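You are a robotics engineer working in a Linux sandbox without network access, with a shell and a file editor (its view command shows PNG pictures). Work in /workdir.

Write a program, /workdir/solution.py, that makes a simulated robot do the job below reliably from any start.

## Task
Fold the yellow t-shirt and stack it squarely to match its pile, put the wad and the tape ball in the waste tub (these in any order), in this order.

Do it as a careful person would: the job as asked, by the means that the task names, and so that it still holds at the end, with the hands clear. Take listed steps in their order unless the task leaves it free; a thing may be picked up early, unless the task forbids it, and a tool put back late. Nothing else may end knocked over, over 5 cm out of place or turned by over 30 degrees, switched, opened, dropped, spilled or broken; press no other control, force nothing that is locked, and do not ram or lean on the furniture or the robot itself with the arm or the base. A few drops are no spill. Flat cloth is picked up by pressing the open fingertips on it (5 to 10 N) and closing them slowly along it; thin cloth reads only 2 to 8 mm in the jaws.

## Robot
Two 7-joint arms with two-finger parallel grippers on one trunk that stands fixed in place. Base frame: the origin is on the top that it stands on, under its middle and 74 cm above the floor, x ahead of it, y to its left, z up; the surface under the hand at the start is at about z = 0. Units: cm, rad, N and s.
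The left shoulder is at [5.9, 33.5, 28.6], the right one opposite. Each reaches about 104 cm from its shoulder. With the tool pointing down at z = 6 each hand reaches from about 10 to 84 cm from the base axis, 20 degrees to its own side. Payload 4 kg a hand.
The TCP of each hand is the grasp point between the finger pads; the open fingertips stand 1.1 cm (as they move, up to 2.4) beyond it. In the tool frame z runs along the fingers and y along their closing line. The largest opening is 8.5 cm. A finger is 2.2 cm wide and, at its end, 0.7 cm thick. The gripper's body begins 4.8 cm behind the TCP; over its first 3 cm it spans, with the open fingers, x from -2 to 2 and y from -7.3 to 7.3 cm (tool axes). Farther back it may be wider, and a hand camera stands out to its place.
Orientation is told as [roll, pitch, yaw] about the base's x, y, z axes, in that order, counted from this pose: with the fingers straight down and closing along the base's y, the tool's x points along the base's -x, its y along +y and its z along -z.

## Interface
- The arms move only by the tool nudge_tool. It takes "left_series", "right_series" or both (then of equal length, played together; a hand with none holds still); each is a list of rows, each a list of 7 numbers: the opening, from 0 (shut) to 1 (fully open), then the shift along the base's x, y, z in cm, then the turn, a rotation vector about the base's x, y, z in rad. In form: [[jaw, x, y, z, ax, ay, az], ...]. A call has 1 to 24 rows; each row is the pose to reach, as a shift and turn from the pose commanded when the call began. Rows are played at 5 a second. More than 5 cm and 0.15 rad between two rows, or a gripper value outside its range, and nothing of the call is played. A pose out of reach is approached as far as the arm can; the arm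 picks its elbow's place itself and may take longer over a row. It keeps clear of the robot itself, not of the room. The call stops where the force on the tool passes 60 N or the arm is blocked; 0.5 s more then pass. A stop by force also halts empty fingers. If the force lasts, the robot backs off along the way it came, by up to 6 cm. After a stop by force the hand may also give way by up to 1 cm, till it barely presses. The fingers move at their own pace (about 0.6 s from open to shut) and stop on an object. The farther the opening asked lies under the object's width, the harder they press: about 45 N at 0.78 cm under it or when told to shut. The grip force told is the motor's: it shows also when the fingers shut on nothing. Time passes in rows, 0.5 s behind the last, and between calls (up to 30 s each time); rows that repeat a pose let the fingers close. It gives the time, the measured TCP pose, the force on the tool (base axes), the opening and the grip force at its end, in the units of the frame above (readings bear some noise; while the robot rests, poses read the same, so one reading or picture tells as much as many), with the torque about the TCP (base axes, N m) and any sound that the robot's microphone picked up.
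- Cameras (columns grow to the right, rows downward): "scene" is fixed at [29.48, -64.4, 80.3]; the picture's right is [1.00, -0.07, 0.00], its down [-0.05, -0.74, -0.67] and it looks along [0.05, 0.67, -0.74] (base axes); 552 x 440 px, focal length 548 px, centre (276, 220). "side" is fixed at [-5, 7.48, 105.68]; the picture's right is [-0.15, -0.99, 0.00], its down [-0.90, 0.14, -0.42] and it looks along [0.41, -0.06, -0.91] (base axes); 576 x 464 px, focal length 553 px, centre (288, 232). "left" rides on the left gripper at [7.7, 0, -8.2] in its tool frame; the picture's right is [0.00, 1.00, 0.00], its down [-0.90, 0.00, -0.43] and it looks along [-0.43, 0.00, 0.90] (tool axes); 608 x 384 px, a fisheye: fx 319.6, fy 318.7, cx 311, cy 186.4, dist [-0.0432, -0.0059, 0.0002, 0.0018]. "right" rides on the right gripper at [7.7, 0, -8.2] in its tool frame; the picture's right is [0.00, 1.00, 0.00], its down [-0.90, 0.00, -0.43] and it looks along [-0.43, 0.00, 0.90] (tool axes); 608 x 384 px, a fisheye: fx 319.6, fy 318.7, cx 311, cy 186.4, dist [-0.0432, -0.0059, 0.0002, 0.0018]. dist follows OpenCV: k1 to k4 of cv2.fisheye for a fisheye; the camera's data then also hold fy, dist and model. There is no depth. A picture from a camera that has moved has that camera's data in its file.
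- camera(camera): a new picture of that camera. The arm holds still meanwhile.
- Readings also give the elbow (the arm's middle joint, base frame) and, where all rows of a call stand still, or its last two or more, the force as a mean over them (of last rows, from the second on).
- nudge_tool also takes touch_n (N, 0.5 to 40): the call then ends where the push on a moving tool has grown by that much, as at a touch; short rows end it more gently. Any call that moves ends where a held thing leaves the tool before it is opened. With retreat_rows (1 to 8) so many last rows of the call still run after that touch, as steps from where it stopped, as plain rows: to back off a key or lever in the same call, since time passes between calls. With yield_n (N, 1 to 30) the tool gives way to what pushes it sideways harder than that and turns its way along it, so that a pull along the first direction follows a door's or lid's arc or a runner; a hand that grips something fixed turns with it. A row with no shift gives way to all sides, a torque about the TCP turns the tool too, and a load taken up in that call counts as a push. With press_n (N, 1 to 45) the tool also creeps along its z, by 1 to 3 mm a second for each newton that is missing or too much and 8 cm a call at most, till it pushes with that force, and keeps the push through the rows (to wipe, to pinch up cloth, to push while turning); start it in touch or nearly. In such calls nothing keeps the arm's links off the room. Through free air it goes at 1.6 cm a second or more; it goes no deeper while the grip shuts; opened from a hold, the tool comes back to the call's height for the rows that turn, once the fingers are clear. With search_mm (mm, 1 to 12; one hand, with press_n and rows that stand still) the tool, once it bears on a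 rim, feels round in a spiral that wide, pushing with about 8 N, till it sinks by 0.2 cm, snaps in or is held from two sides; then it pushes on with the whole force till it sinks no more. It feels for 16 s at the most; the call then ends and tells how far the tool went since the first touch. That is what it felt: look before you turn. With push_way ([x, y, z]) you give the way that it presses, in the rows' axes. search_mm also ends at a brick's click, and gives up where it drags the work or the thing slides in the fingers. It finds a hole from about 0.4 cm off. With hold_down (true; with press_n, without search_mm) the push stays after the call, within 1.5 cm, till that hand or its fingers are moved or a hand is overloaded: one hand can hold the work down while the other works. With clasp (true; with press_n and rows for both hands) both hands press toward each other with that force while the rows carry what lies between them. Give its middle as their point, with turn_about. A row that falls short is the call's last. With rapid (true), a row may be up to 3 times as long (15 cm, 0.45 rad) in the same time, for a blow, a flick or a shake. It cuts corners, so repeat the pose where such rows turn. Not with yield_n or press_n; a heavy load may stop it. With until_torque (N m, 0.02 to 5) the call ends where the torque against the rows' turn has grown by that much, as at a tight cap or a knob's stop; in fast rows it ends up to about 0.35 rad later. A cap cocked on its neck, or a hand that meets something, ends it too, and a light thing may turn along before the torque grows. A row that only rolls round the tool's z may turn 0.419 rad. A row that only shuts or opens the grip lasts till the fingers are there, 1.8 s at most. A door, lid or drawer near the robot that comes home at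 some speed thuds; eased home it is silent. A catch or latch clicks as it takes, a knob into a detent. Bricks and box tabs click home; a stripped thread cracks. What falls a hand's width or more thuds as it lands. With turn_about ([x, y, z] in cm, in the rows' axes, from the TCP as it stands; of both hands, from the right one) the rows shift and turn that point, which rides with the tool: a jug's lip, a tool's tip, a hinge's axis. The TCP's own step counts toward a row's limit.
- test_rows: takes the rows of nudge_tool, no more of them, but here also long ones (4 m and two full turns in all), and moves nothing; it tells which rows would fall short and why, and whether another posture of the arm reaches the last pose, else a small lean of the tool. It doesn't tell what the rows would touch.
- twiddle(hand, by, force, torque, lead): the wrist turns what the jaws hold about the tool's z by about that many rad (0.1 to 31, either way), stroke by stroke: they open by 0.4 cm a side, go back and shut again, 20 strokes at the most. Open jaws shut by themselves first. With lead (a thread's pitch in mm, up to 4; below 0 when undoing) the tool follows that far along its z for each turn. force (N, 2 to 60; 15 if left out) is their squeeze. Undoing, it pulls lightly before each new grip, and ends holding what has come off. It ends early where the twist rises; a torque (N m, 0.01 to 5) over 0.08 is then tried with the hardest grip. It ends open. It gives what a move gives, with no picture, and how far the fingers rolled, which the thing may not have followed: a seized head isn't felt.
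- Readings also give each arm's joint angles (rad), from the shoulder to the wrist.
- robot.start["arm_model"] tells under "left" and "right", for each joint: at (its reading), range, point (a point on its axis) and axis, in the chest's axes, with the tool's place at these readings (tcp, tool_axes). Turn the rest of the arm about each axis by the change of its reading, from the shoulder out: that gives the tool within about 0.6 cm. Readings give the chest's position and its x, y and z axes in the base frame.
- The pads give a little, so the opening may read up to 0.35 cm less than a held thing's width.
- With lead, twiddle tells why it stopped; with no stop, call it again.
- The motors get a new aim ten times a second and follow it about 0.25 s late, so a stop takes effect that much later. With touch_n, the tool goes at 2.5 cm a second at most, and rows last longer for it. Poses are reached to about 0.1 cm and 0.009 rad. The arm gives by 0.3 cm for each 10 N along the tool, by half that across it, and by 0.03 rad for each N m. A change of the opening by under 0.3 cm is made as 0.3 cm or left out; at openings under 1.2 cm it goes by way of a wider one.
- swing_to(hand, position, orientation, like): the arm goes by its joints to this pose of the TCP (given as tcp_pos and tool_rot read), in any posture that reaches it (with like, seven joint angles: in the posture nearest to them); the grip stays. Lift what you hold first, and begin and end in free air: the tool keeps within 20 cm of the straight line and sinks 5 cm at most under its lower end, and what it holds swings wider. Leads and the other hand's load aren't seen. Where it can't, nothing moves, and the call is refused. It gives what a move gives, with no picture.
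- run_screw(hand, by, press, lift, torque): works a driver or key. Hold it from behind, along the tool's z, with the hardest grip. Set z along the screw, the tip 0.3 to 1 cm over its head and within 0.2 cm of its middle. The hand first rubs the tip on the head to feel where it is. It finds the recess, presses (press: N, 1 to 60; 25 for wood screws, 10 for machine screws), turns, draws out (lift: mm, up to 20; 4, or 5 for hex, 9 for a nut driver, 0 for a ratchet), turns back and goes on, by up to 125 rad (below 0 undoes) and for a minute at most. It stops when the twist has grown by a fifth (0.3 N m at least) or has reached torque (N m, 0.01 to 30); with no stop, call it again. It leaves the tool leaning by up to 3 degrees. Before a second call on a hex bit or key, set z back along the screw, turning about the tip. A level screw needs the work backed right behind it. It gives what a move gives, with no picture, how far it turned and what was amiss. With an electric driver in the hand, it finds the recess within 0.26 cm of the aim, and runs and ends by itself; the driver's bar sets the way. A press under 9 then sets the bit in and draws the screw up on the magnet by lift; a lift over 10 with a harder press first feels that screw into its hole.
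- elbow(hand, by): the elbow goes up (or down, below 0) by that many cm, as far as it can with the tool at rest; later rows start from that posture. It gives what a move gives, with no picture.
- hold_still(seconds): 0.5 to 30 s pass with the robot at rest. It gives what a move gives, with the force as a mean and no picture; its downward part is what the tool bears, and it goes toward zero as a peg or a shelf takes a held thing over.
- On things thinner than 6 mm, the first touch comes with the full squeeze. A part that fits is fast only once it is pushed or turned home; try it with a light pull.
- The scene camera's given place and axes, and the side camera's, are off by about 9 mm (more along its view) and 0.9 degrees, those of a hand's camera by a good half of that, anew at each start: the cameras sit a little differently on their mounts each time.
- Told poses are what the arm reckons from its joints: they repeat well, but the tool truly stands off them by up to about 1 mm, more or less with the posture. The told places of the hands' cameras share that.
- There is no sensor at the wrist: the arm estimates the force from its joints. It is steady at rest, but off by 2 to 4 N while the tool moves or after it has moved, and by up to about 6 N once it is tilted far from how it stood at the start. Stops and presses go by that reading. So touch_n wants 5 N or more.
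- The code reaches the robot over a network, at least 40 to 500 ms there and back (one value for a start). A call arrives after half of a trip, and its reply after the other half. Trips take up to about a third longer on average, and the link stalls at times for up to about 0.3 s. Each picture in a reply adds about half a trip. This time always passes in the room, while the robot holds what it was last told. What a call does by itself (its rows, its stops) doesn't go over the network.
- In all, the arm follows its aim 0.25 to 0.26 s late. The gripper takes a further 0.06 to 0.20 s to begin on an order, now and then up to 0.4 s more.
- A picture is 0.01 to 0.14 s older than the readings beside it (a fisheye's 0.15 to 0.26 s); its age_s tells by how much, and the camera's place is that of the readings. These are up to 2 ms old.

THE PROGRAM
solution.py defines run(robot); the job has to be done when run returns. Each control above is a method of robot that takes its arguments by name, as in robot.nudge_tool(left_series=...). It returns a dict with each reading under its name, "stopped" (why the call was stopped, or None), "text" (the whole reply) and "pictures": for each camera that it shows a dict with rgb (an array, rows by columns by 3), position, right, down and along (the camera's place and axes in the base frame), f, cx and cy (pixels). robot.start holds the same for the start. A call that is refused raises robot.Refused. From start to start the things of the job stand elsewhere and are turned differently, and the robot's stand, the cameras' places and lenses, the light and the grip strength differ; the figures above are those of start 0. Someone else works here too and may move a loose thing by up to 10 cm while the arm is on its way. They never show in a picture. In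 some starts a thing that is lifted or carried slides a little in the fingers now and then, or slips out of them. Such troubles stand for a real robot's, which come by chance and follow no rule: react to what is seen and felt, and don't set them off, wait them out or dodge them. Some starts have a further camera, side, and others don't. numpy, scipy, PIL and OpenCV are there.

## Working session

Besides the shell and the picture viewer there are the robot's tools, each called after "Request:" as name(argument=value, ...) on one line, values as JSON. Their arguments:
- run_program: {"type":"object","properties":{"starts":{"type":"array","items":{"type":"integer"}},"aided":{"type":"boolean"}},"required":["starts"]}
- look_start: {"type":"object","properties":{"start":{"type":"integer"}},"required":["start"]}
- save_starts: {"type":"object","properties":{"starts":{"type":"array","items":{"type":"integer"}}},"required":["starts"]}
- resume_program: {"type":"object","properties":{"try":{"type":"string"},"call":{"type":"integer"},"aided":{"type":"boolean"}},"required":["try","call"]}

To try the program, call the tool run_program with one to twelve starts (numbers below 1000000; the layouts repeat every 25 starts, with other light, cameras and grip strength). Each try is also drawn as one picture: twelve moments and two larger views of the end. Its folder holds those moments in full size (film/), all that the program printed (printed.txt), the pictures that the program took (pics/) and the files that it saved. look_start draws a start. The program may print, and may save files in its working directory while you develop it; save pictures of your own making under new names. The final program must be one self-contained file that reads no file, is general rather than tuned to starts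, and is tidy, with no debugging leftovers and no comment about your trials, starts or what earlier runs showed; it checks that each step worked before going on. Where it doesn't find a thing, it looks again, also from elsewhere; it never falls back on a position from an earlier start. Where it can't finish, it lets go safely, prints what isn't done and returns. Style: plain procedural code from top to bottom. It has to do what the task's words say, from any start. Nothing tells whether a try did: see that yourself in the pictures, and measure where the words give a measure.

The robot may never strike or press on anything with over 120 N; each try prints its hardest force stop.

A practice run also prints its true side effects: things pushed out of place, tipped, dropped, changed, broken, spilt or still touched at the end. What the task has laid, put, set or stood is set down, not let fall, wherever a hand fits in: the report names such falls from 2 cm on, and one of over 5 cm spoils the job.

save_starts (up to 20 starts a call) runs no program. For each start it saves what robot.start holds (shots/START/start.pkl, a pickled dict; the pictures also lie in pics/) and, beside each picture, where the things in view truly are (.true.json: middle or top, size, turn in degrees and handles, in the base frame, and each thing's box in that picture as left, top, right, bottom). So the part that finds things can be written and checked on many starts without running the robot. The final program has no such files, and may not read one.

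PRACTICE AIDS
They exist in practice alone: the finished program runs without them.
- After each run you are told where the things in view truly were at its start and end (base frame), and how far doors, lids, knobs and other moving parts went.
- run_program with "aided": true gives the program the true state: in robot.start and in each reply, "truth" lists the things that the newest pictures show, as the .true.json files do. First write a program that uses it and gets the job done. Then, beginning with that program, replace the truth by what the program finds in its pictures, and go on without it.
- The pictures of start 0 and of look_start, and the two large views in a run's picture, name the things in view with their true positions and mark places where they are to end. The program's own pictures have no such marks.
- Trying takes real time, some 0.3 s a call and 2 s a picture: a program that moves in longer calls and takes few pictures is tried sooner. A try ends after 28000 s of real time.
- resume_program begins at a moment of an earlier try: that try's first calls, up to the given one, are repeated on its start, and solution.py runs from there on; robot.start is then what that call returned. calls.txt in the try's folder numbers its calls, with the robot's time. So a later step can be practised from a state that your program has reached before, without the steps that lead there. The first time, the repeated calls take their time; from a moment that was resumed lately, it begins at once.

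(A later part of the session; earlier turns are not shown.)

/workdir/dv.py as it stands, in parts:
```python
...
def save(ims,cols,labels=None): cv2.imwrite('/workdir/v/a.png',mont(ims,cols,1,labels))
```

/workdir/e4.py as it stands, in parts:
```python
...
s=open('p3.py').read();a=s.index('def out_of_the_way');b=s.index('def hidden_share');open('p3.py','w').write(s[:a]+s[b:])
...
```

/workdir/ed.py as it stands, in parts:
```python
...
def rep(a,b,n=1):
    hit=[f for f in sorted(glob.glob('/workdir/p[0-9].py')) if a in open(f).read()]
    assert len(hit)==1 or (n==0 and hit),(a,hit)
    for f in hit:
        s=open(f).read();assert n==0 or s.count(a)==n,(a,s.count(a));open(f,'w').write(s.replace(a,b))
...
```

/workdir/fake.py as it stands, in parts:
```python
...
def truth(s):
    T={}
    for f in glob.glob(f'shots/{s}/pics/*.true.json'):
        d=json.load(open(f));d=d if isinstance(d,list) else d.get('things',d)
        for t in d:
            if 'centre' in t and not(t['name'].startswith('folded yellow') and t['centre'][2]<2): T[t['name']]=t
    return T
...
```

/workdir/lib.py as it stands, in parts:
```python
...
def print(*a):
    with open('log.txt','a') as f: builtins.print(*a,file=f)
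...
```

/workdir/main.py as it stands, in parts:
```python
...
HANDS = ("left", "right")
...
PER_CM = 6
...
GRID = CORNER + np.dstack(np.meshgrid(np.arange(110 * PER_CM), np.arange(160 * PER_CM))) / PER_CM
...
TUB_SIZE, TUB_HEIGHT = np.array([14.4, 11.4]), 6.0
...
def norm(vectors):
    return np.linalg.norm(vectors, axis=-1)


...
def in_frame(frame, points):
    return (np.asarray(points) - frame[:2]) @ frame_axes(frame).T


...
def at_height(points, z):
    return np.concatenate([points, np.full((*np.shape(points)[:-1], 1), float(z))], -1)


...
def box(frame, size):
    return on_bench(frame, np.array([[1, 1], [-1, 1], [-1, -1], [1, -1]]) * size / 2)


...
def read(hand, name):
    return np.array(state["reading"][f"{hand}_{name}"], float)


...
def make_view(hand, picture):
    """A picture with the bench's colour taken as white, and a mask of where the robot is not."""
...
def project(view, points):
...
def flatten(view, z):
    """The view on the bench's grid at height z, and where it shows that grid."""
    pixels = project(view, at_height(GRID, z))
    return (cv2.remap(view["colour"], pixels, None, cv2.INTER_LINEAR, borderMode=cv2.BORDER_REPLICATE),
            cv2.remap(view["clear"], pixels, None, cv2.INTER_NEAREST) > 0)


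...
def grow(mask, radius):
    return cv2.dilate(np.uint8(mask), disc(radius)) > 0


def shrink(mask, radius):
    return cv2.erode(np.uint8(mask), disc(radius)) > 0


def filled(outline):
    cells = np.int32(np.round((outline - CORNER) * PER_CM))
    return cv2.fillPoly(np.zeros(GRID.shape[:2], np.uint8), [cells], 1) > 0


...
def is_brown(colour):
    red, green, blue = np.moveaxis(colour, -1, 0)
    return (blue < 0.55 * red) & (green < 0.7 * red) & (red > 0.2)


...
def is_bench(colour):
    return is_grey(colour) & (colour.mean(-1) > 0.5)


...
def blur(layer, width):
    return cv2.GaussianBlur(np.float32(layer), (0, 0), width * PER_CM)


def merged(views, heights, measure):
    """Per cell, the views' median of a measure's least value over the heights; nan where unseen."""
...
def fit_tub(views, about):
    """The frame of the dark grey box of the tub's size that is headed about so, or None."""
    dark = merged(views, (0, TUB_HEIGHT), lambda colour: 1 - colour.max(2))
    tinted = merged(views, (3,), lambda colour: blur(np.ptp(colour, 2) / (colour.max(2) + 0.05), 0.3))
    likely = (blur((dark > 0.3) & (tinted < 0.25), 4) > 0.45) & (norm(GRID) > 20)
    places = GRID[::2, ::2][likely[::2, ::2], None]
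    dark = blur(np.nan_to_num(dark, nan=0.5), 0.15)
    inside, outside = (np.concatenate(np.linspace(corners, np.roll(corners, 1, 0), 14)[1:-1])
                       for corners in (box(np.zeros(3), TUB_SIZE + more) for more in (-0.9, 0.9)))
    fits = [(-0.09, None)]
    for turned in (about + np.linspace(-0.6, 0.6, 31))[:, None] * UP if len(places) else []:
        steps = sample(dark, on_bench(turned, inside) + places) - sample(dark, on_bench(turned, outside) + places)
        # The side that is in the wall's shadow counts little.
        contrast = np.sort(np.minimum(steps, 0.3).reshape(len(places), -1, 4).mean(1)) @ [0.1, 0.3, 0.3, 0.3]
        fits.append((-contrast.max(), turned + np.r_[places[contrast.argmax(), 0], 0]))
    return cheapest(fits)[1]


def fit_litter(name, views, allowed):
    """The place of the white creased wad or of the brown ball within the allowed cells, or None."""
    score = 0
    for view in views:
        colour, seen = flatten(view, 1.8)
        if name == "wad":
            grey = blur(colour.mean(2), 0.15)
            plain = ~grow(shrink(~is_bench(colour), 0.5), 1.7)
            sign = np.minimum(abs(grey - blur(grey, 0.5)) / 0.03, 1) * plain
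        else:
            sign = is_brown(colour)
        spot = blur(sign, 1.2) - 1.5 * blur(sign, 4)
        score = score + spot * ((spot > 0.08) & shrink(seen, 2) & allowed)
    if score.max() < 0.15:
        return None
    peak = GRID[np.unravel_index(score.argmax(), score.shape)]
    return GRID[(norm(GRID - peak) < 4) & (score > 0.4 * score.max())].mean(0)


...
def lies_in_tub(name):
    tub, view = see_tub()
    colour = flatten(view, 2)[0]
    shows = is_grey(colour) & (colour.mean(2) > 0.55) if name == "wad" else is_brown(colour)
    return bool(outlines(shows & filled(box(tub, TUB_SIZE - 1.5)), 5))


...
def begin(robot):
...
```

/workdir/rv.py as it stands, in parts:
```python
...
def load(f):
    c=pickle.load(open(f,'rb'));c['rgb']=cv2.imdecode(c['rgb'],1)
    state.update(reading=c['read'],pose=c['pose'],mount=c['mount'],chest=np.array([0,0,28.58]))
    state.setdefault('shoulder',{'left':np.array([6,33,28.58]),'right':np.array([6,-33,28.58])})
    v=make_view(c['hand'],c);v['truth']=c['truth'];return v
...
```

```bash
cd /workdir && cat ed.py dv.py t49.py t50.py t51.py t52.py t47.py; diff bak/r049/solution.py bak/r050/solution.py
```

```text
import glob
def rep(a,b,n=1):
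    hit=[f for f in sorted(glob.glob('/workdir/p[0-9].py')) if a in open(f).read()]
    assert len(hit)==1 or (n==0 and hit),(a,hit)
    for f in hit:
        s=open(f).read();assert n==0 or s.count(a)==n,(a,s.count(a));open(f,'w').write(s.replace(a,b))
def fn(src):
    """replace whole top-level functions by name"""
    import re
    for part in re.split(r'\n\n\n(?=def )',src.strip('\n')):
        name=re.match(r'def (\w+)',part)[1]
        for f in sorted(glob.glob('/workdir/p[0-9].py')):
            s=open(f).read();m=re.search(r'^def '+name+r'\(.*?(?=\n\n\n|\n*\Z)',s,re.S|re.M)
            if m: open(f,'w').write(s[:m.start()]+part+s[m.end():]);last=(f,part);break
        else:
            s=open(last[0]).read();open(last[0],'w').write(s.replace(last[1],last[1]+'\n\n\n'+part));last=(last[0],part)
def rm(name):
    import re
    for f in sorted(glob.glob('/workdir/p[0-9].py')):
        s=open(f).read();m=re.search(r'\n\n\ndef '+name+r'\(.*?(?=\n\n\n|\n*\Z)',s,re.S)
        if m: open(f,'w').write(s[:m.start()]+s[m.end():]);return
    assert 0,name
import pickle,glob,numpy as np,cv2,types,sys,time
from mont import mont
np.set_printoptions(suppress=True,precision=2,linewidth=200)
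def build():
    src=''.join(open(f'/workdir/p{i}.py').read() for i in range(1,9) if glob.glob(f'/workdir/p{i}.py'))
    open('/workdir/main.py','w').write(src.rstrip()+'\n')
import os
if not os.environ.get("NOBUILD"): build()
import main as M
from main import *
def setup(read):
    state.update(reading=read,shoulder={'left':np.array([6,33,28.58]),'right':np.array([6,-33,28.58])},chest=np.array([0,0,28.58]))
    state.setdefault('mount',{h:np.zeros(6) for h in HANDS});state.setdefault('walls',np.array([[0,1,46.]]))
    state['pose']={h:measured_pose(h,pose(yaw=0,jaw=8.5)) for h in HANDS};state['wanted']=dict(state['pose'])
def old_view(f):
    c=pickle.load(open(f,'rb'));setup(c['read']);v=make_view('left' if '_left_' in f else 'right',c);v['truth']=c.get('truth');return v
def show(im,box=None,s=1):
    if im.dtype==bool: im=np.uint8(im)*255
    elif im.dtype!=np.uint8: im=np.uint8(np.clip(im*190,0,255))
    if im.ndim==2: im=np.dstack([im]*3)
    if box is not None:
        a=np.int32((np.array(box).reshape(2,2).T-CORNER)*PER_CM);a=np.maximum(a,0);im=im[a[0,1]:a[1,1],a[0,0]:a[1,0]]
    im=np.ascontiguousarray(im.transpose(1,0,2)[::-1,::-1,::-1])
    return cv2.resize(im,None,fx=s,fy=s,interpolation=cv2.INTER_AREA if s<1 else cv2.INTER_CUBIC)
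def draw(im,P,col=(1.3,0,0),closed=True,t=1):
    P=np.int32(np.round((np.atleast_2d(P)[:,:2]-CORNER)*PER_CM))
    if len(P)==1: cv2.circle(im,tuple(P[0].tolist()),2*t,col,-1)
    else: cv2.polylines(im,[P],closed,col,t)
def save(ims,cols,labels=None): cv2.imwrite('/workdir/v/a.png',mont(ims,cols,1,labels))
"""t49.py NNN: replay the survey of unaided runs from their pictures"""
from pm import *
from fake import truth
from multiprocessing import Pool
def views_of(run,k=6):
    n=int(run[9:])%25;start=pickle.load(open(f'shots/{n}/start.pkl','rb'));begin(type('R',(),{'start':start}));F=files(run)[:k];V=[]
    for pair in zip(F[::2],F[1::2]):
        C={h:{**json.load(open(f[:-3]+'json')),'rgb':cv2.imread(f)[...,::-1]} for h,f in zip(HANDS,pair)};r={}
        for h,c in C.items():
            A=np.array([c['right'],c['down'],c['along']]).T@np.array([[0,1,0],[-.902,0,-.431],[-.431,0,.902]]);tip=np.array(c['position'])-A@CAMERA
            state['pose'][h]=q=pose_of(tip-FINGERTIP*A[:,2],A,state['pose'][h]);r[h+'_elbow']=elbow_and_wrist(h,q,A)[0]
        state['reading']=r;V+=[make_view(h,c) for h,c in C.items()]
    return V
def one(d):
    run=d[5:];T=truth(int(run[9:])%25);V=views_of(run);ok=take_stock(V);c=lambda k:np.array(T[k]['centre'][:2])
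    if not ok: return f'{run} not found'
    P=state['parcels'][0]
    return f"{run} ahead {np.degrees(heading(P)):.1f} depth-tub {P[2]-c('waste tub')@P[:2]:.1f} tub {state['tub'][:2]-c('waste tub')} pile {state['pile'][0][:2]-c('folded yellow t-shirt')} "+' '.join(f"{k} {None if state[k] is None else (state[k]-c(k)).round(1)}" for k in LITTER)
if __name__=='__main__':
    np.set_printoptions(precision=1)
    with Pool(6) as p: print('\n'.join(p.map(one,[d for r in sys.argv[1:] for d in sorted(glob.glob(f'runs/{r}*'))])))
"""colour margins over all start pictures"""
from pm import *
from fake import truth
from multiprocessing import Pool
D={int(d.split('/')[1]):d for d in glob.glob('shots/*')}
for d in sorted(glob.glob('runs/0*_start*')):
    n=int(d.split('start')[1])
    if n not in D and glob.glob(d+'/pics/000_left.png'): D[n]=d
def one(n):
    T=truth(n%25);start=pickle.load(open(f'shots/{n%25}/start.pkl','rb'));begin(type('R',(),{'start':start}));out=[]
    for h in HANDS:
        f=D[n]+f'/pics/000_{h}.png';v=make_view(h,{**json.load(open(f[:-3]+'json')),'rgb':cv2.imread(f)[...,::-1]})
        def at(name,xy,z,r):
            P=at_height(np.vstack([ring(np.array(xy),k*r) for k in(.3,.6,1)]),z);px=project(v,P[None]);c=cv2.remap(v['colour'],px,None,cv2.INTER_LINEAR)[0];s=cv2.remap(v['clear'],px,None,cv2.INTER_NEAREST)[0]
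            if s.all(): out.append((name,f'{n}{h[0]}',*np.median(c,0)))
        for k,z,r in(('yellow t-shirt',4,4),('folded yellow t-shirt',4.2,7),('tape ball',1.8,1),('waste tub',3,2),('green shorts',4.5,4),('wad',1.8,1)):
            if k in T: at(k,T[k]['centre'][:2],z,r)
        p=T['folded yellow t-shirt'];at('patch',p['centre'][:2]-8*unit(np.radians(p['yaw']+90)),4.2,.7)
    return out
with Pool(6) as p: R=sum(p.map(one,sorted(D)),[])
print(len(D),'starts')
for k in sorted({r[0] for r in R}):
    A=np.array([r[2:] for r in R if r[0]==k]);r,g,b=A.T;m=A.max(1);q=lambda x:str(np.percentile(x,[0,3,50,97,100]).round(2))
    print(k[:8],len(A),'b/g',q(b/g),'g/r',q(g/r),'b/r',q(b/r),'warm',q((np.maximum(r,g)-b)/(m+.05)),'max',q(m))
"""litter detection margins over all start pictures"""
from pm import *
from fake import truth
from multiprocessing import Pool
D={int(d.split('/')[1]):d for d in glob.glob('shots/*')}
for d in sorted(glob.glob('runs/0*_start*')):
    n=int(d.split('start')[1])
    if n not in D and glob.glob(d+'/pics/000_left.png'): D[n]=d
def one(n):
    T=truth(n%25);start=pickle.load(open(f'shots/{n%25}/start.pkl','rb'));begin(type('R',(),{'start':start}));out=[]
    tub=np.r_[T['waste tub']['centre'][:2],np.radians(T['waste tub']['yaw']+90)];R=in_frame(tub,GRID)
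    ok=(R[...,0]<27)&(R[...,0]>-30)&(R[...,1]<6)&(R[...,1]>-85)&~filled(box(tub,TUB_SIZE+2))&(norm(GRID[:,:,None]-[[6,33],[6,-33],[0,0]]).min(2)>12)
    for h in HANDS:
        f=D[n]+f'/pics/000_{h}.png';v=make_view(h,{**json.load(open(f[:-3]+'json')),'rgb':cv2.imread(f)[...,::-1]})
        c,seen=flatten(v,1.8);r,g,b=np.moveaxis(c,-1,0);a=ok&shrink(seen,2)
        grey=blur(c.mean(2),.15);plain=~grow(shrink(~is_bench(c),.5),1.7)
        for tag,k,sign in(('b70','tape ball',(b<.55*r)&(g<.7*r)&(r>.2)),('b74','tape ball',(b<.6*r)&(g<.74*r)&(r>.2)),('b77','tape ball',(b<.65*r)&(g<.77*r)&(r>.2)),('wad','wad',np.minimum(abs(grey-blur(grey,.5))/.03,1)*plain)):
            s=(blur(sign,1.2)-1.5*blur(sign,4))*a;near=norm(GRID-T[k]['centre'][:2])
            if a[near<1.5].all(): out.append((tag,f'{n}{h[0]}',s[near<2].max(),s[(near>4)&(near<25)].max()))
    return out
with Pool(6) as p: R=sum(p.map(one,sorted(D)),[])
for k in sorted({r[0] for r in R}):
    Q=[r for r in R if r[0]==k];A=np.array([r[2:] for r in Q]);q=lambda x:str(np.percentile(x,[0,3,50,97,100]).round(2))
    print(k,len(A),'true',q(A[:,0]),'false',q(A[:,1]),'diff',q(A[:,0]-A[:,1]),[Q[i][1] for i in np.argsort(A[:,0]-A[:,1])[:4]])
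from pm import *
from fake import truth
A=[]
for d in sorted(glob.glob('runs/049*')+glob.glob('runs/050*')):
    run=d[5:];F=files(run)
    if len(F)<15: continue
    T=truth(int(run[9:])%25);tub=np.r_[T['waste tub']['centre'][:2],np.radians(T['waste tub']['yaw']+90)];m=filled(box(tub,TUB_SIZE-1.5));row=[]
    big=lambda x:area(outlines(x&m,0)[0]) if outlines(x&m,0) else 0
    for f in(F[-6],F[-5]):
        c=pic(f,2)[0];row+=[big(is_grey(c)&(c.mean(2)>t)) for t in(.55,.65,.75)]
    for f in(F[-2],F[-1]):
        r,g,b=np.moveaxis(pic(f,2)[0],-1,0);row+=[big((b<.55*r)&(g<.7*r)&(r>.2)),big((b<.6*r)&(g<.74*r)&(r>.2))]
    A.append(row)
print('empty .55 .65 .75 | wad .55 .65 .75 | no ball 70 74 | ball 70 74');print(np.percentile(A,[0,50,100],axis=0).round(1))
"""t47.py NNN: the last look at the pile of each unaided run, against the pile's true place"""
from t36 import *
from fake import truth
ims=[];lab=[]
for r in sys.argv[1:]:
  for d in sorted(glob.glob(f'runs/{r}*')):
    run=d[5:];n=int(run[9:])%25;T=truth(n)['folded yellow t-shirt'];tp=np.r_[T['centre'][:2],wrap(np.radians(T['yaw']+90))]
    best=None
    for f in files(run)[::-1][:16]:
        c=json.load(open(f[:-3]+'json'));p,a=np.array(c['position']),np.array(c['along'])
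        if p[2]>39 and norm(p[:2]-tp[:2])<17: best=f;break
    if best is None: print(run,'none');continue
    col,v=pic(best,5);im=crop(col,tp,10,(30,30))
    o=min(outlines(shrink(grow(is_yellow(col),.4),.4),100),key=lambda o:norm(centre(o)-tp[:2]));P=in_frame(tp,o)
    print(run,best.split('/')[-1],'beyond edges',(-P.min(0)-[11.45,9.45]).round(1),(P.max(0)-[11.45,9.45]).round(1),'cam',in_frame(tp,v['place'][:2]).round(),open(d+'/printed.txt').read().strip())
    for k,c in ((0,(0,0,255)),(2.5,(255,0,0))):
        a=np.array([9.45+k,11.45+k]);cv2.rectangle(im,tuple(np.int32((15-a)*10).tolist()),tuple(np.int32((15+a)*10).tolist()),c,1)
    ims.append(im);lab.append(run)
save(ims,4,lab)
41a42
> HANGING_SKEW = 0.025
889c890
<     for hand, q in hover(ways, depth + 1.2).items():
---
>     for hand, q in hover(ways, depth + 1.4).items():
892c893
<         for jaw in [*np.arange(depth + 1.2, 1.3, -0.5), 0, 0, 0]:
---
>         for jaw in [*np.arange(depth + 1.4, 1.3, -0.5), 0, 0, 0]:
896c897
<             sweep.append(q + pose((half - depth) * closing[:2], z, 0, 0, jaw))
---
>             sweep.append(q + pose(half * closing[:2] - depth * out, z, 0, 0, jaw))
1135,1136c1136,1137
<         ends = [(level[sleeve], min(side * across[sleeve], 19.5), 1.5, half),
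<                 (SHIRT_LENGTH - 2, half_width(frame, state["shirt"], side, SHIRT_LENGTH - 2), 1.15, half - 0.25)]
---
>         ends = [(level[sleeve], min(side * across[sleeve], 19.5), 1.5, half + 0.3),
>                 (SHIRT_LENGTH - 2, half_width(frame, state["shirt"], side, SHIRT_LENGTH - 2), 1.15, half)]
1180,1181c1181,1182
<     mean_width = area(outline) / (length - 1)
<     return abs([length, mean_width] - size).max() < TOLERANCE and width - mean_width < TOLERANCE
---
>     bulge = width - area(outline) / (length - 1)
>     return abs([length, width - bulge / 2] - size).max() < TOLERANCE and bulge < TOLERANCE
1200c1201
<     lifted, over = moved(fold, -16), moved(pile, length / 2)
---
>     lifted, over = moved(fold, -16), moved(moved(pile, -length / 2) - HANGING_SKEW * UP, length)
1220c1221
<         if scoop(ways, unit(fold[2]), 3.2, 0.8):
---
>         if scoop(ways, unit(fold[2]), 3, 0.8):
```

```bash
cd /workdir && cat > e8.py <<'EOF'
from ed import *
rep("1.5, half + 0.3),","1.5, half),")
rep("SHIRT_LENGTH - 2), 1.15, half)]","SHIRT_LENGTH - 2), 1.15, half - 0.25)]")
rep('''    tinted = merged(views, (3,), lambda colour: blur(np.ptp(colour, 2) / (colour.max(2) + 0.05), 0.3))
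    likely = (blur((dark > 0.3) & (tinted < 0.25), 4) > 0.45) & (norm(GRID) > 20)''',
'''    warm = merged(views, (3,), lambda colour: blur(1 - (colour[..., 2] + 0.05) / (colour.max(2) + 0.05), 0.3))
    likely = (blur((dark > 0.3) & (warm < 0.1), 4) > 0.45) & (norm(GRID) > 20)''')
rep("(blue < 0.55 * red) & (green < 0.7 * red)","(blue < 0.6 * red) & (green < 0.74 * red)")
rep("(colour.mean(2) > 0.55) if name","(colour.mean(2) > 0.68) if name")
rep("TUB_SIZE - 1.5)), 5))","TUB_SIZE - 1.5)), 3))")
EOF
python e8.py; cat pm.py; cat > t53.py <<'EOF'
from pm import *
ims=[]
for n,h in((423,'right'),(317,'right'),(405,'left'),(300,'left')):
    d=glob.glob(f'runs/0*_start{n}')[0]
    start=pickle.load(open(f'shots/{n%25}/start.pkl','rb'));begin(type('R',(),{'start':start}))
    f=d+f'/pics/000_{h}.png';im=cv2.imread(f);v=make_view(h,{**json.load(open(f[:-3]+'json')),'rgb':im[...,::-1]})
    im=im.copy();cs=cv2.findContours(v['clear'],cv2.RETR_LIST,cv2.CHAIN_APPROX_NONE)[0];cv2.drawContours(im,cs,-1,(0,0,255),1)
    ims.append(im)
save(ims,2)
EOF
python t53.py
```

```text
"""pm.py run [first] [count]: flattened hand pictures of a run without the dev wrapper"""
from dv import *
import json
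def pic(f,z=.3):
    c=json.load(open(f[:-3]+'json'));rgb=np.float32(cv2.imread(f)[...,::-1])
    pale=rgb[rgb.min(2)>.7*rgb.max(2)];w=np.median(pale[pale.sum(1)>=np.median(pale.sum(1))],0)
    state['mount']={'x':np.zeros(6)}
    v={'hand':'x','place':np.array(c['position']),'axes':np.array([c['right'],c['down'],c['along']]),'lens':c,'colour':rgb/w,'clear':np.ones(rgb.shape[:2],np.uint8)}
    col,seen=flatten(v,z);col[~seen]=0;return col,v
def files(run): return [f for f in sorted(glob.glob(f'runs/{run}/pics/*.png')) if ('left' in f or 'right' in f)]
if __name__=='__main__':
    a=int(sys.argv[2]) if len(sys.argv)>2 else 6;n=int(sys.argv[3]) if len(sys.argv)>3 else 15
    ims=[];lab=[]
    for run in sys.argv[1].split(','):
      for f in files(run)[a:a+n]:
        col,v=pic(f);o=outlines(is_yellow(col),100);c=min((centre(x) for x in o),key=lambda c:norm(c-v['place'][:2])) if o else v['place'][:2]
        im=cv2.getRectSubPix(np.uint8(np.clip(col*190,0,255)),(400,400),tuple(map(float,((c-CORNER)*PER_CM).round())))
        ims.append(show(im,s=.6));lab.append(run[9:]+' '+f.split('/')[-1][:5])
    save(ims,int(sys.argv[4]) if len(sys.argv)>4 else 6,lab)
```

View /workdir/v/a.png

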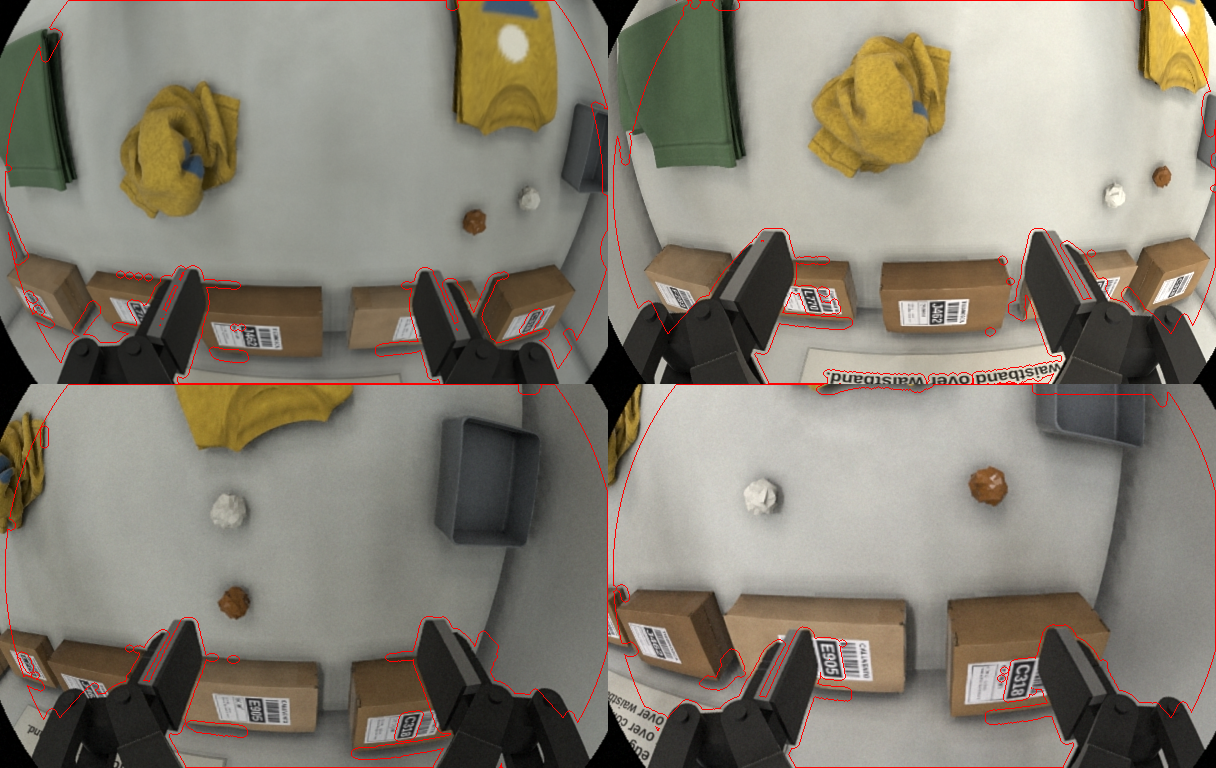

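```bash
cd /workdir && python -c "import dv" && diff main.py bak/r050/solution.py; cat > t54.py <<'EOF'
from pm import *
from fake import truth
ims=[];lab=[]
for n,h in((423,'right'),(317,'right')):
    d=glob.glob(f'runs/0*_start{n}')[0];T=truth(n%25)
    start=pickle.load(open(f'shots/{n%25}/start.pkl','rb'));begin(type('R',(),{'start':start}))
    tub=np.r_[T['waste tub']['centre'][:2],np.radians(T['waste tub']['yaw']+90)];R=in_frame(tub,GRID)
    ok=(R[...,0]<27)&(R[...,0]>-30)&(R[...,1]<6)&(R[...,1]>-85)&~filled(box(tub,TUB_SIZE+2))&(norm(GRID[:,:,None]-[[6,33],[6,-33],[0,0]]).min(2)>12)
    f=d+f'/pics/000_{h}.png';im=cv2.imread(f);v=make_view(h,{**json.load(open(f[:-3]+'json')),'rgb':im[...,::-1]})
    c,seen=flatten(v,1.8);a=ok&shrink(seen,2);grey=blur(c.mean(2),.15);plain=~grow(shrink(~is_bench(c),.5),1.7)
    sign=np.minimum(abs(grey-blur(grey,.5))/.03,1)*plain;s=(blur(sign,1.2)-1.5*blur(sign,4))*a
    near=norm(GRID-T['wad']['centre'][:2]);s2=s*((near>4)&(near<25));p=GRID[np.unravel_index(s2.argmax(),s.shape)]
    px=project(v,at_height(p[None,None],1.8))[0,0];print(n,s2.max(),p,px,T['wad']['centre'],v['lens']['cy'])
    im=im.copy();cv2.circle(im,tuple(np.int32(px).tolist()),12,(0,0,255),1);ims.append(im)
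save(ims,2)
EOF
python t54.py; python t51.py
```

```text
604c604
<     return (blue < 0.6 * red) & (green < 0.74 * red) & (red > 0.2)
---
>     return (blue < 0.55 * red) & (green < 0.7 * red) & (red > 0.2)
696,697c696,697
<     warm = merged(views, (3,), lambda colour: blur(1 - (colour[..., 2] + 0.05) / (colour.max(2) + 0.05), 0.3))
<     likely = (blur((dark > 0.3) & (warm < 0.1), 4) > 0.45) & (norm(GRID) > 20)
---
>     tinted = merged(views, (3,), lambda colour: blur(np.ptp(colour, 2) / (colour.max(2) + 0.05), 0.3))
>     likely = (blur((dark > 0.3) & (tinted < 0.25), 4) > 0.45) & (norm(GRID) > 20)
1136,1137c1136,1137
<         ends = [(level[sleeve], min(side * across[sleeve], 19.5), 1.5, half),
<                 (SHIRT_LENGTH - 2, half_width(frame, state["shirt"], side, SHIRT_LENGTH - 2), 1.15, half - 0.25)]
---
>         ends = [(level[sleeve], min(side * across[sleeve], 19.5), 1.5, half + 0.3),
>                 (SHIRT_LENGTH - 2, half_width(frame, state["shirt"], side, SHIRT_LENGTH - 2), 1.15, half)]
1267,1268c1267,1268
<     shows = is_grey(colour) & (colour.mean(2) > 0.68) if name == "wad" else is_brown(colour)
<     return bool(outlines(shows & filled(box(tub, TUB_SIZE - 1.5)), 3))
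---
>     shows = is_grey(colour) & (colour.mean(2) > 0.55) if name == "wad" else is_brown(colour)
>     return bool(outlines(shows & filled(box(tub, TUB_SIZE - 1.5)), 5))
423 0.25800905 [64.67 14.67] [444.63 271.83] [48.8, 28.2, 1.8] 186.4
317 0.30007792 [59.67 32.17] [452.29 233.93] [53.1, 42.5, 1.8] 186.4
b70 187 true [0.32 0.38 0.48 0.56 0.57] false [0.   0.   0.   0.14 0.43] diff [0.05 0.32 0.46 0.54 0.57] ['1004r', '33r', '218r', '34r']
b74 187 true [0.46 0.48 0.54 0.59 0.59] false [0.   0.   0.01 0.18 0.49] diff [0.03 0.37 0.52 0.57 0.59] ['1004r', '33r', '3r', '303r']
b77 187 true [0.51 0.52 0.57 0.6  0.61] false [0.   0.   0.02 0.21 0.51] diff [0.02 0.36 0.53 0.59 0.61] ['1004r', '33r', '26r', '3r']
wad 186 true [0.19 0.22 0.31 0.38 0.4 ] false [0.04 0.05 0.13 0.26 0.3 ] diff [0.   0.03 0.18 0.29 0.32] ['1007r', '306r', '423r', '317r']
```

View /workdir/v/a.png

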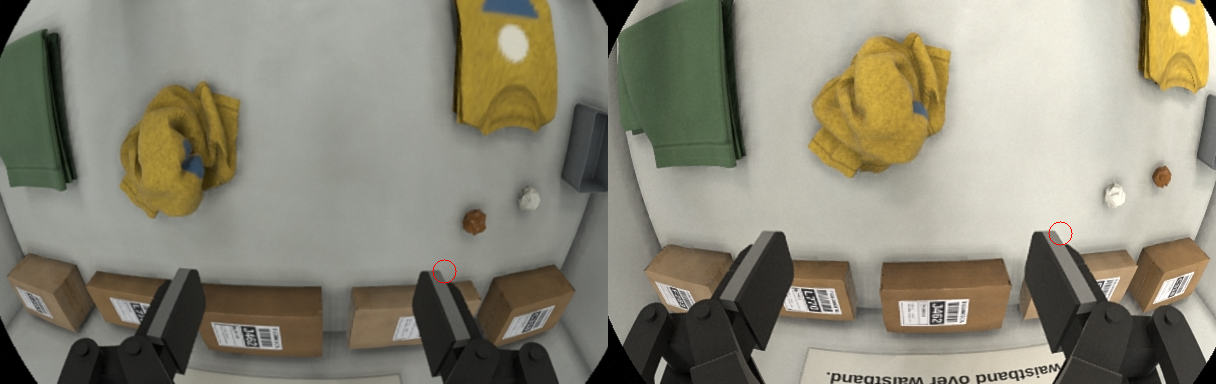

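```bash
cd /workdir && python - <<'EOF'
from ed import *
rep("plain = ~grow(shrink(~is_bench(colour), 0.5), 1.7)","plain = ~grow(shrink(~is_bench(colour), 0.5) | ~seen, 1.7)")
s=open('t51.py').read().replace("plain=~grow(shrink(~is_bench(c),.5),1.7)","plain=~grow(shrink(~is_bench(c),.5)|~seen,1.7)");open('t51.py','w').write(s)
EOF
python t51.py; time python t49.py 049 050
```

```text
b70 187 true [0.32 0.38 0.48 0.56 0.57] false [0.   0.   0.   0.14 0.43] diff [0.05 0.32 0.46 0.54 0.57] ['1004r', '33r', '218r', '34r']
b74 187 true [0.46 0.48 0.54 0.59 0.59] false [0.   0.   0.01 0.18 0.49] diff [0.03 0.37 0.52 0.57 0.59] ['1004r', '33r', '3r', '303r']
b77 187 true [0.51 0.52 0.57 0.6  0.61] false [0.   0.   0.02 0.21 0.51] diff [0.02 0.36 0.53 0.59 0.61] ['1004r', '33r', '26r', '3r']
wad 186 true [0.21 0.23 0.31 0.38 0.4 ] false [0.05 0.06 0.1  0.25 0.33] diff [-0.03  0.04  0.19  0.3   0.32] ['309l', '1007r', '306r', '1009r']
049_start300 ahead 0.5 depth-tub 28.6 tub [-0.3 -0.4] pile [-0.4  0.3] wad [ 0.1 -0. ] tape ball [ 0.1 -0.1]
049_start301 ahead 0.0 depth-tub 28.8 tub [ 0.  -0.4] pile [-0.5  0.4] wad [-0.1 -0.2] tape ball [-0.3 -0.2]
049_start302 ahead 0.0 depth-tub 28.8 tub [ 0. -0.] pile [-0.5  0.5] wad [-0.1 -0.1] tape ball [-0.1  0. ]
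049_start303 ahead 0.0 depth-tub 29.2 tub [ 0. -0.] pile [-0.4 -0.1] wad [-0.2 -0. ] tape ball [ 0. -0.]
049_start304 ahead 0.0 depth-tub 29.0 tub [ 0. -0.] pile [-0.5  0.3] wad [-0.4  0.5] tape ball [-0.2 -0. ]
049_start306 ahead 0.0 depth-tub 29.0 tub [ 0.  -0.4] pile [-0.3  0.3] wad [ 0.  -0.4] tape ball [ 0.1 -0.1]
049_start309 ahead 0.0 depth-tub 29.0 tub [ 0.  -0.4] pile [-0.4  0.1] wad [ 0.  -0.5] tape ball [ 0. -0.]
049_start311 ahead 0.5 depth-tub 28.5 tub [0.  0.3] pile [-0.5  0.2] wad [-0.3 -0.1] tape ball [-0.  -0.1]
049_start312 ahead -45.0 depth-tub 29.0 tub [-0.1 -0.4] pile [-0.2  0. ] wad [-0.1 -0.2] tape ball [-0.1 -0.1]
049_start316 ahead 0.0 depth-tub 29.0 tub [ 0. -0.] pile [-0.4  0.3] wad [-0.2 -0.2] tape ball [0.1 0.1]
049_start317 ahead 0.0 depth-tub 29.0 tub [ 0.  -0.4] pile [-0.3  0.2] wad [-0.2 -0.1] tape ball [-0.1 -0.3]
049_start318 ahead -45.0 depth-tub 29.0 tub [ 0.2 -0. ] pile [-0.1  0.5] wad [-0.1 -0.3] tape ball [ 0.  -0.2]
050_start405 ahead 0.0 depth-tub 29.0 tub [ 0. -0.] pile [-0.8  0.5] wad [-0.1 -0.3] tape ball [-0.  0.]
050_start407 ahead 0.5 depth-tub 28.6 tub [-0.3 -0.4] pile [-0.4  0.1] wad [-0.4 -0.1] tape ball [-0.   0.1]
050_start408 ahead 0.5 depth-tub 28.7 tub [-0.3 -0. ] pile [-0.7  0.2] wad [-0.1 -0.2] tape ball [-0.2  0.1]
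050_start410 ahead 0.0 depth-tub 28.8 tub [ 0.3 -0.4] pile [-0.5  0.3] wad [-0.2 -0.3] tape ball [-0.  -0.2]
050_start413 ahead -45.5 depth-tub 29.3 tub [-0.1 -0. ] pile [0.1 0.4] wad [0.1 0. ] tape ball [ 0.  -0.1]
050_start414 ahead 0.0 depth-tub 29.0 tub [ 0. -0.] pile [-0.5  0.6] wad [-0.1  0.1] tape ball [ 0.1 -0.1]
050_start415 ahead 0.0 depth-tub 29.0 tub [-0.3 -0. ] pile [-0.5  0. ] wad [-0.2 -0.2] tape ball [0.  0.1]
050_start419 ahead 0.0 depth-tub 29.0 tub [ 0. -0.] pile [-0.1  0.6] wad [ 0.1 -0.2] tape ball [ 0.1 -0.1]
050_start420 ahead 0.0 depth-tub 29.0 tub [-0.3 -0.4] pile [-0.4  0.2] wad [-0.1 -0. ] tape ball [ 0.2 -0. ]
050_start421 ahead 0.0 depth-tub 29.0 tub [-0.3 -0. ] pile [-0.4  0.3] wad [-0.  -0.3] tape ball [ 0.1 -0.1]
050_start423 ahead -0.5 depth-tub 29.4 tub [ 0.3 -0. ] pile [-0.4  0.4] wad [ 0. -0.] tape ball [ 0.  -0.2]
050_start424 ahead 0.0 depth-tub 29.0 tub [ 0.  -0.4] pile [-0.2  0.4] wad [-0.2 -0.3] tape ball [-0.  -0.3]
real	3m16.079s
user	5m46.706s
sys	0m32.464s
```

```bash
cd /workdir && cat > t54.py <<'EOF'
from pm import *
from fake import truth
from multiprocessing import Pool
D={int(d.split('/')[1]):d for d in glob.glob('shots/*')}
for d in sorted(glob.glob('runs/0*_start*')):
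    n=int(d.split('start')[1])
    if n not in D and glob.glob(d+'/pics/000_left.png'): D[n]=d
def one(n):
  out=[];T=truth(n%25)
  start=pickle.load(open(f'shots/{n%25}/start.pkl','rb'));begin(type('R',(),{'start':start}))
  tub=np.r_[T['waste tub']['centre'][:2],np.radians(T['waste tub']['yaw']+90)];R=in_frame(tub,GRID)
  ok=(R[...,0]<27)&(R[...,0]>-30)&(R[...,1]<6)&(R[...,1]>-85)&~filled(box(tub,TUB_SIZE+2))&(norm(GRID[:,:,None]-[[6,33],[6,-33],[0,0]]).min(2)>12)
  for h in HANDS:
    f=D[n]+f'/pics/000_{h}.png';im=cv2.imread(f);v=make_view(h,{**json.load(open(f[:-3]+'json')),'rgb':im[...,::-1]})
    c,seen=flatten(v,1.8);a=ok&shrink(seen,2);grey=blur(c.mean(2),.15);plain=~grow(shrink(~is_bench(c),.5)|~seen,1.7)
    sign=np.minimum(abs(grey-blur(grey,.5))/.03,1)*plain;s=(blur(sign,1.2)-1.5*blur(sign,4))*a
    near=norm(GRID-T['wad']['centre'][:2]);s2=s*((near>4)&(near<25));p=GRID[np.unravel_index(s2.argmax(),s.shape)]
    px=project(v,at_height(p[None,None],1.8))[0,0]
    im=im.copy();cv2.circle(im,tuple(np.int32(px).tolist()),14,(0,0,255),1)
    out.append((s2.max(),f'{n}{h[0]} {s2.max():.2f}/{s[near<2].max():.2f}',cv2.resize(cv2.getRectSubPix(im,(100,100),tuple(map(float,px))),None,fx=1.8,fy=1.8)))
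  return out
with Pool(6) as p: R=sorted(sum(p.map(one,sorted(D)),[]),key=lambda r:-r[0])[:24]
save([r[2] for r in R],6,[r[1] for r in R])
EOF
python t54.py
```

```text
(no output)
```

View /workdir/v/a.png

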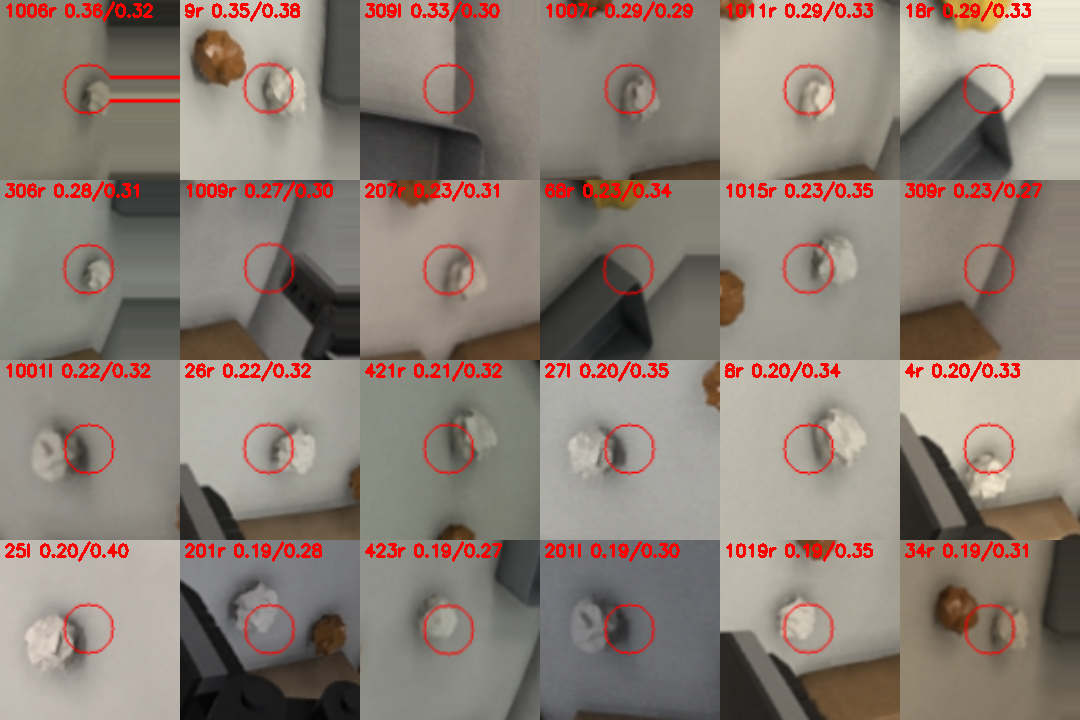

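```bash
cd /workdir && cat > t55.py <<'EOF'
from pm import *
from fake import truth
from multiprocessing import Pool
D={int(d.split('/')[1]):d for d in glob.glob('shots/*')}
for d in sorted(glob.glob('runs/0*_start*')):
    n=int(d.split('start')[1])
    if n not in D and glob.glob(d+'/pics/000_left.png'): D[n]=d
def hoop(r):
    r=round(r*PER_CM);return cv2.circle(np.zeros((2*r+1,)*2,np.uint8),(r,r),r,1)
def one(n):
    T=truth(n%25);start=pickle.load(open(f'shots/{n%25}/start.pkl','rb'));begin(type('R',(),{'start':start}));out=[]
    tub=np.r_[T['waste tub']['centre'][:2],np.radians(T['waste tub']['yaw']+90)];R=in_frame(tub,GRID)
    ok=(R[...,0]<27)&(R[...,0]>-30)&(R[...,1]<6.7)&(R[...,1]>-85)&~filled(box(tub,TUB_SIZE+2))&(norm(GRID[:,:,None]-[[6,33],[6,-33],[0,0]]).min(2)>12)
    for h in HANDS:
        f=D[n]+f'/pics/000_{h}.png';v=make_view(h,{**json.load(open(f[:-3]+'json')),'rgb':cv2.imread(f)[...,::-1]})
        c,seen=flatten(v,1.8);a=ok&shrink(seen,2)
        grey=blur(c.mean(2),.15);plain=~grow(shrink(~is_bench(c),.5)|~seen,1.7)
        for k,sign in(('tape ball',is_brown(c)),('wad',np.minimum(abs(grey-blur(grey,.5))/.03,1)*plain)):
            near=norm(GRID-T[k]['centre'][:2])
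            if not a[near<1.5].all() or norm(v['place'][:2]-T[k]['centre'][:2])>30: continue
            d=blur(sign,1.2);b=blur(sign,4)
            for tag,s in(('old',d-1.5*b),('h5',d-cv2.dilate(d,hoop(5))),('h6',d-cv2.dilate(d,hoop(6))),('mix',d-.5*cv2.dilate(d,hoop(5.5))-.8*b)):
                s=s*a;out.append((k+tag,f'{n}{h[0]}',s[near<2].max(),s[(near>5)&(near<25)].max()))
    return out
with Pool(6) as p: R=sum(p.map(one,sorted(D)),[])
for k in sorted({r[0] for r in R}):
    Q=[r for r in R if r[0]==k];A=np.array([r[2:] for r in Q]);q=lambda x:str(np.percentile(x,[0,3,50,97,100]).round(2))
    print(k,len(A),'true',q(A[:,0]),'false',q(A[:,1]),'diff',q(A[:,0]-A[:,1]),[Q[i][1] for i in np.argsort(A[:,0]-A[:,1])[:4]])
EOF
python t55.py
```

```text
tape ballh5 96 true [0.6  0.63 0.69 0.76 0.77] false [0.   0.   0.   0.02 0.08] diff [0.6  0.63 0.69 0.76 0.76] ['14l', '27l', '419l', '2l']
tape ballh6 96 true [0.61 0.63 0.7  0.77 0.78] false [0.   0.   0.   0.02 0.08] diff [0.61 0.63 0.7  0.77 0.78] ['27l', '14l', '419l', '2l']
tape ballmix 96 true [0.54 0.55 0.61 0.67 0.68] false [0.   0.   0.   0.02 0.07] diff [0.53 0.55 0.61 0.67 0.67] ['27l', '14l', '419l', '2l']
tape ballold 96 true [0.47 0.48 0.54 0.58 0.59] false [0.   0.   0.   0.04 0.1 ] diff [0.45 0.47 0.53 0.57 0.58] ['306l', '27l', '14l', '1015r']
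wadh5 126 true [0.41 0.46 0.55 0.64 0.65] false [0.02 0.03 0.06 0.15 0.36] diff [0.17 0.34 0.48 0.58 0.6 ] ['309l', '20l', '18l', '1006l']
wadh6 126 true [0.47 0.5  0.61 0.69 0.72] false [0.02 0.03 0.07 0.16 0.39] diff [0.17 0.4  0.53 0.62 0.67] ['309l', '18l', '7l', '9l']
wadmix 126 true [0.32 0.34 0.43 0.51 0.52] false [0.02 0.03 0.07 0.15 0.35] diff [0.06 0.23 0.35 0.45 0.46] ['309l', '1006l', '18l', '43l']
wadold 126 true [0.21 0.22 0.31 0.38 0.4 ] false [0.05 0.05 0.09 0.17 0.33] diff [-0.03  0.1   0.22  0.31  0.32] ['309l', '1006l', '43l', '68l']
```

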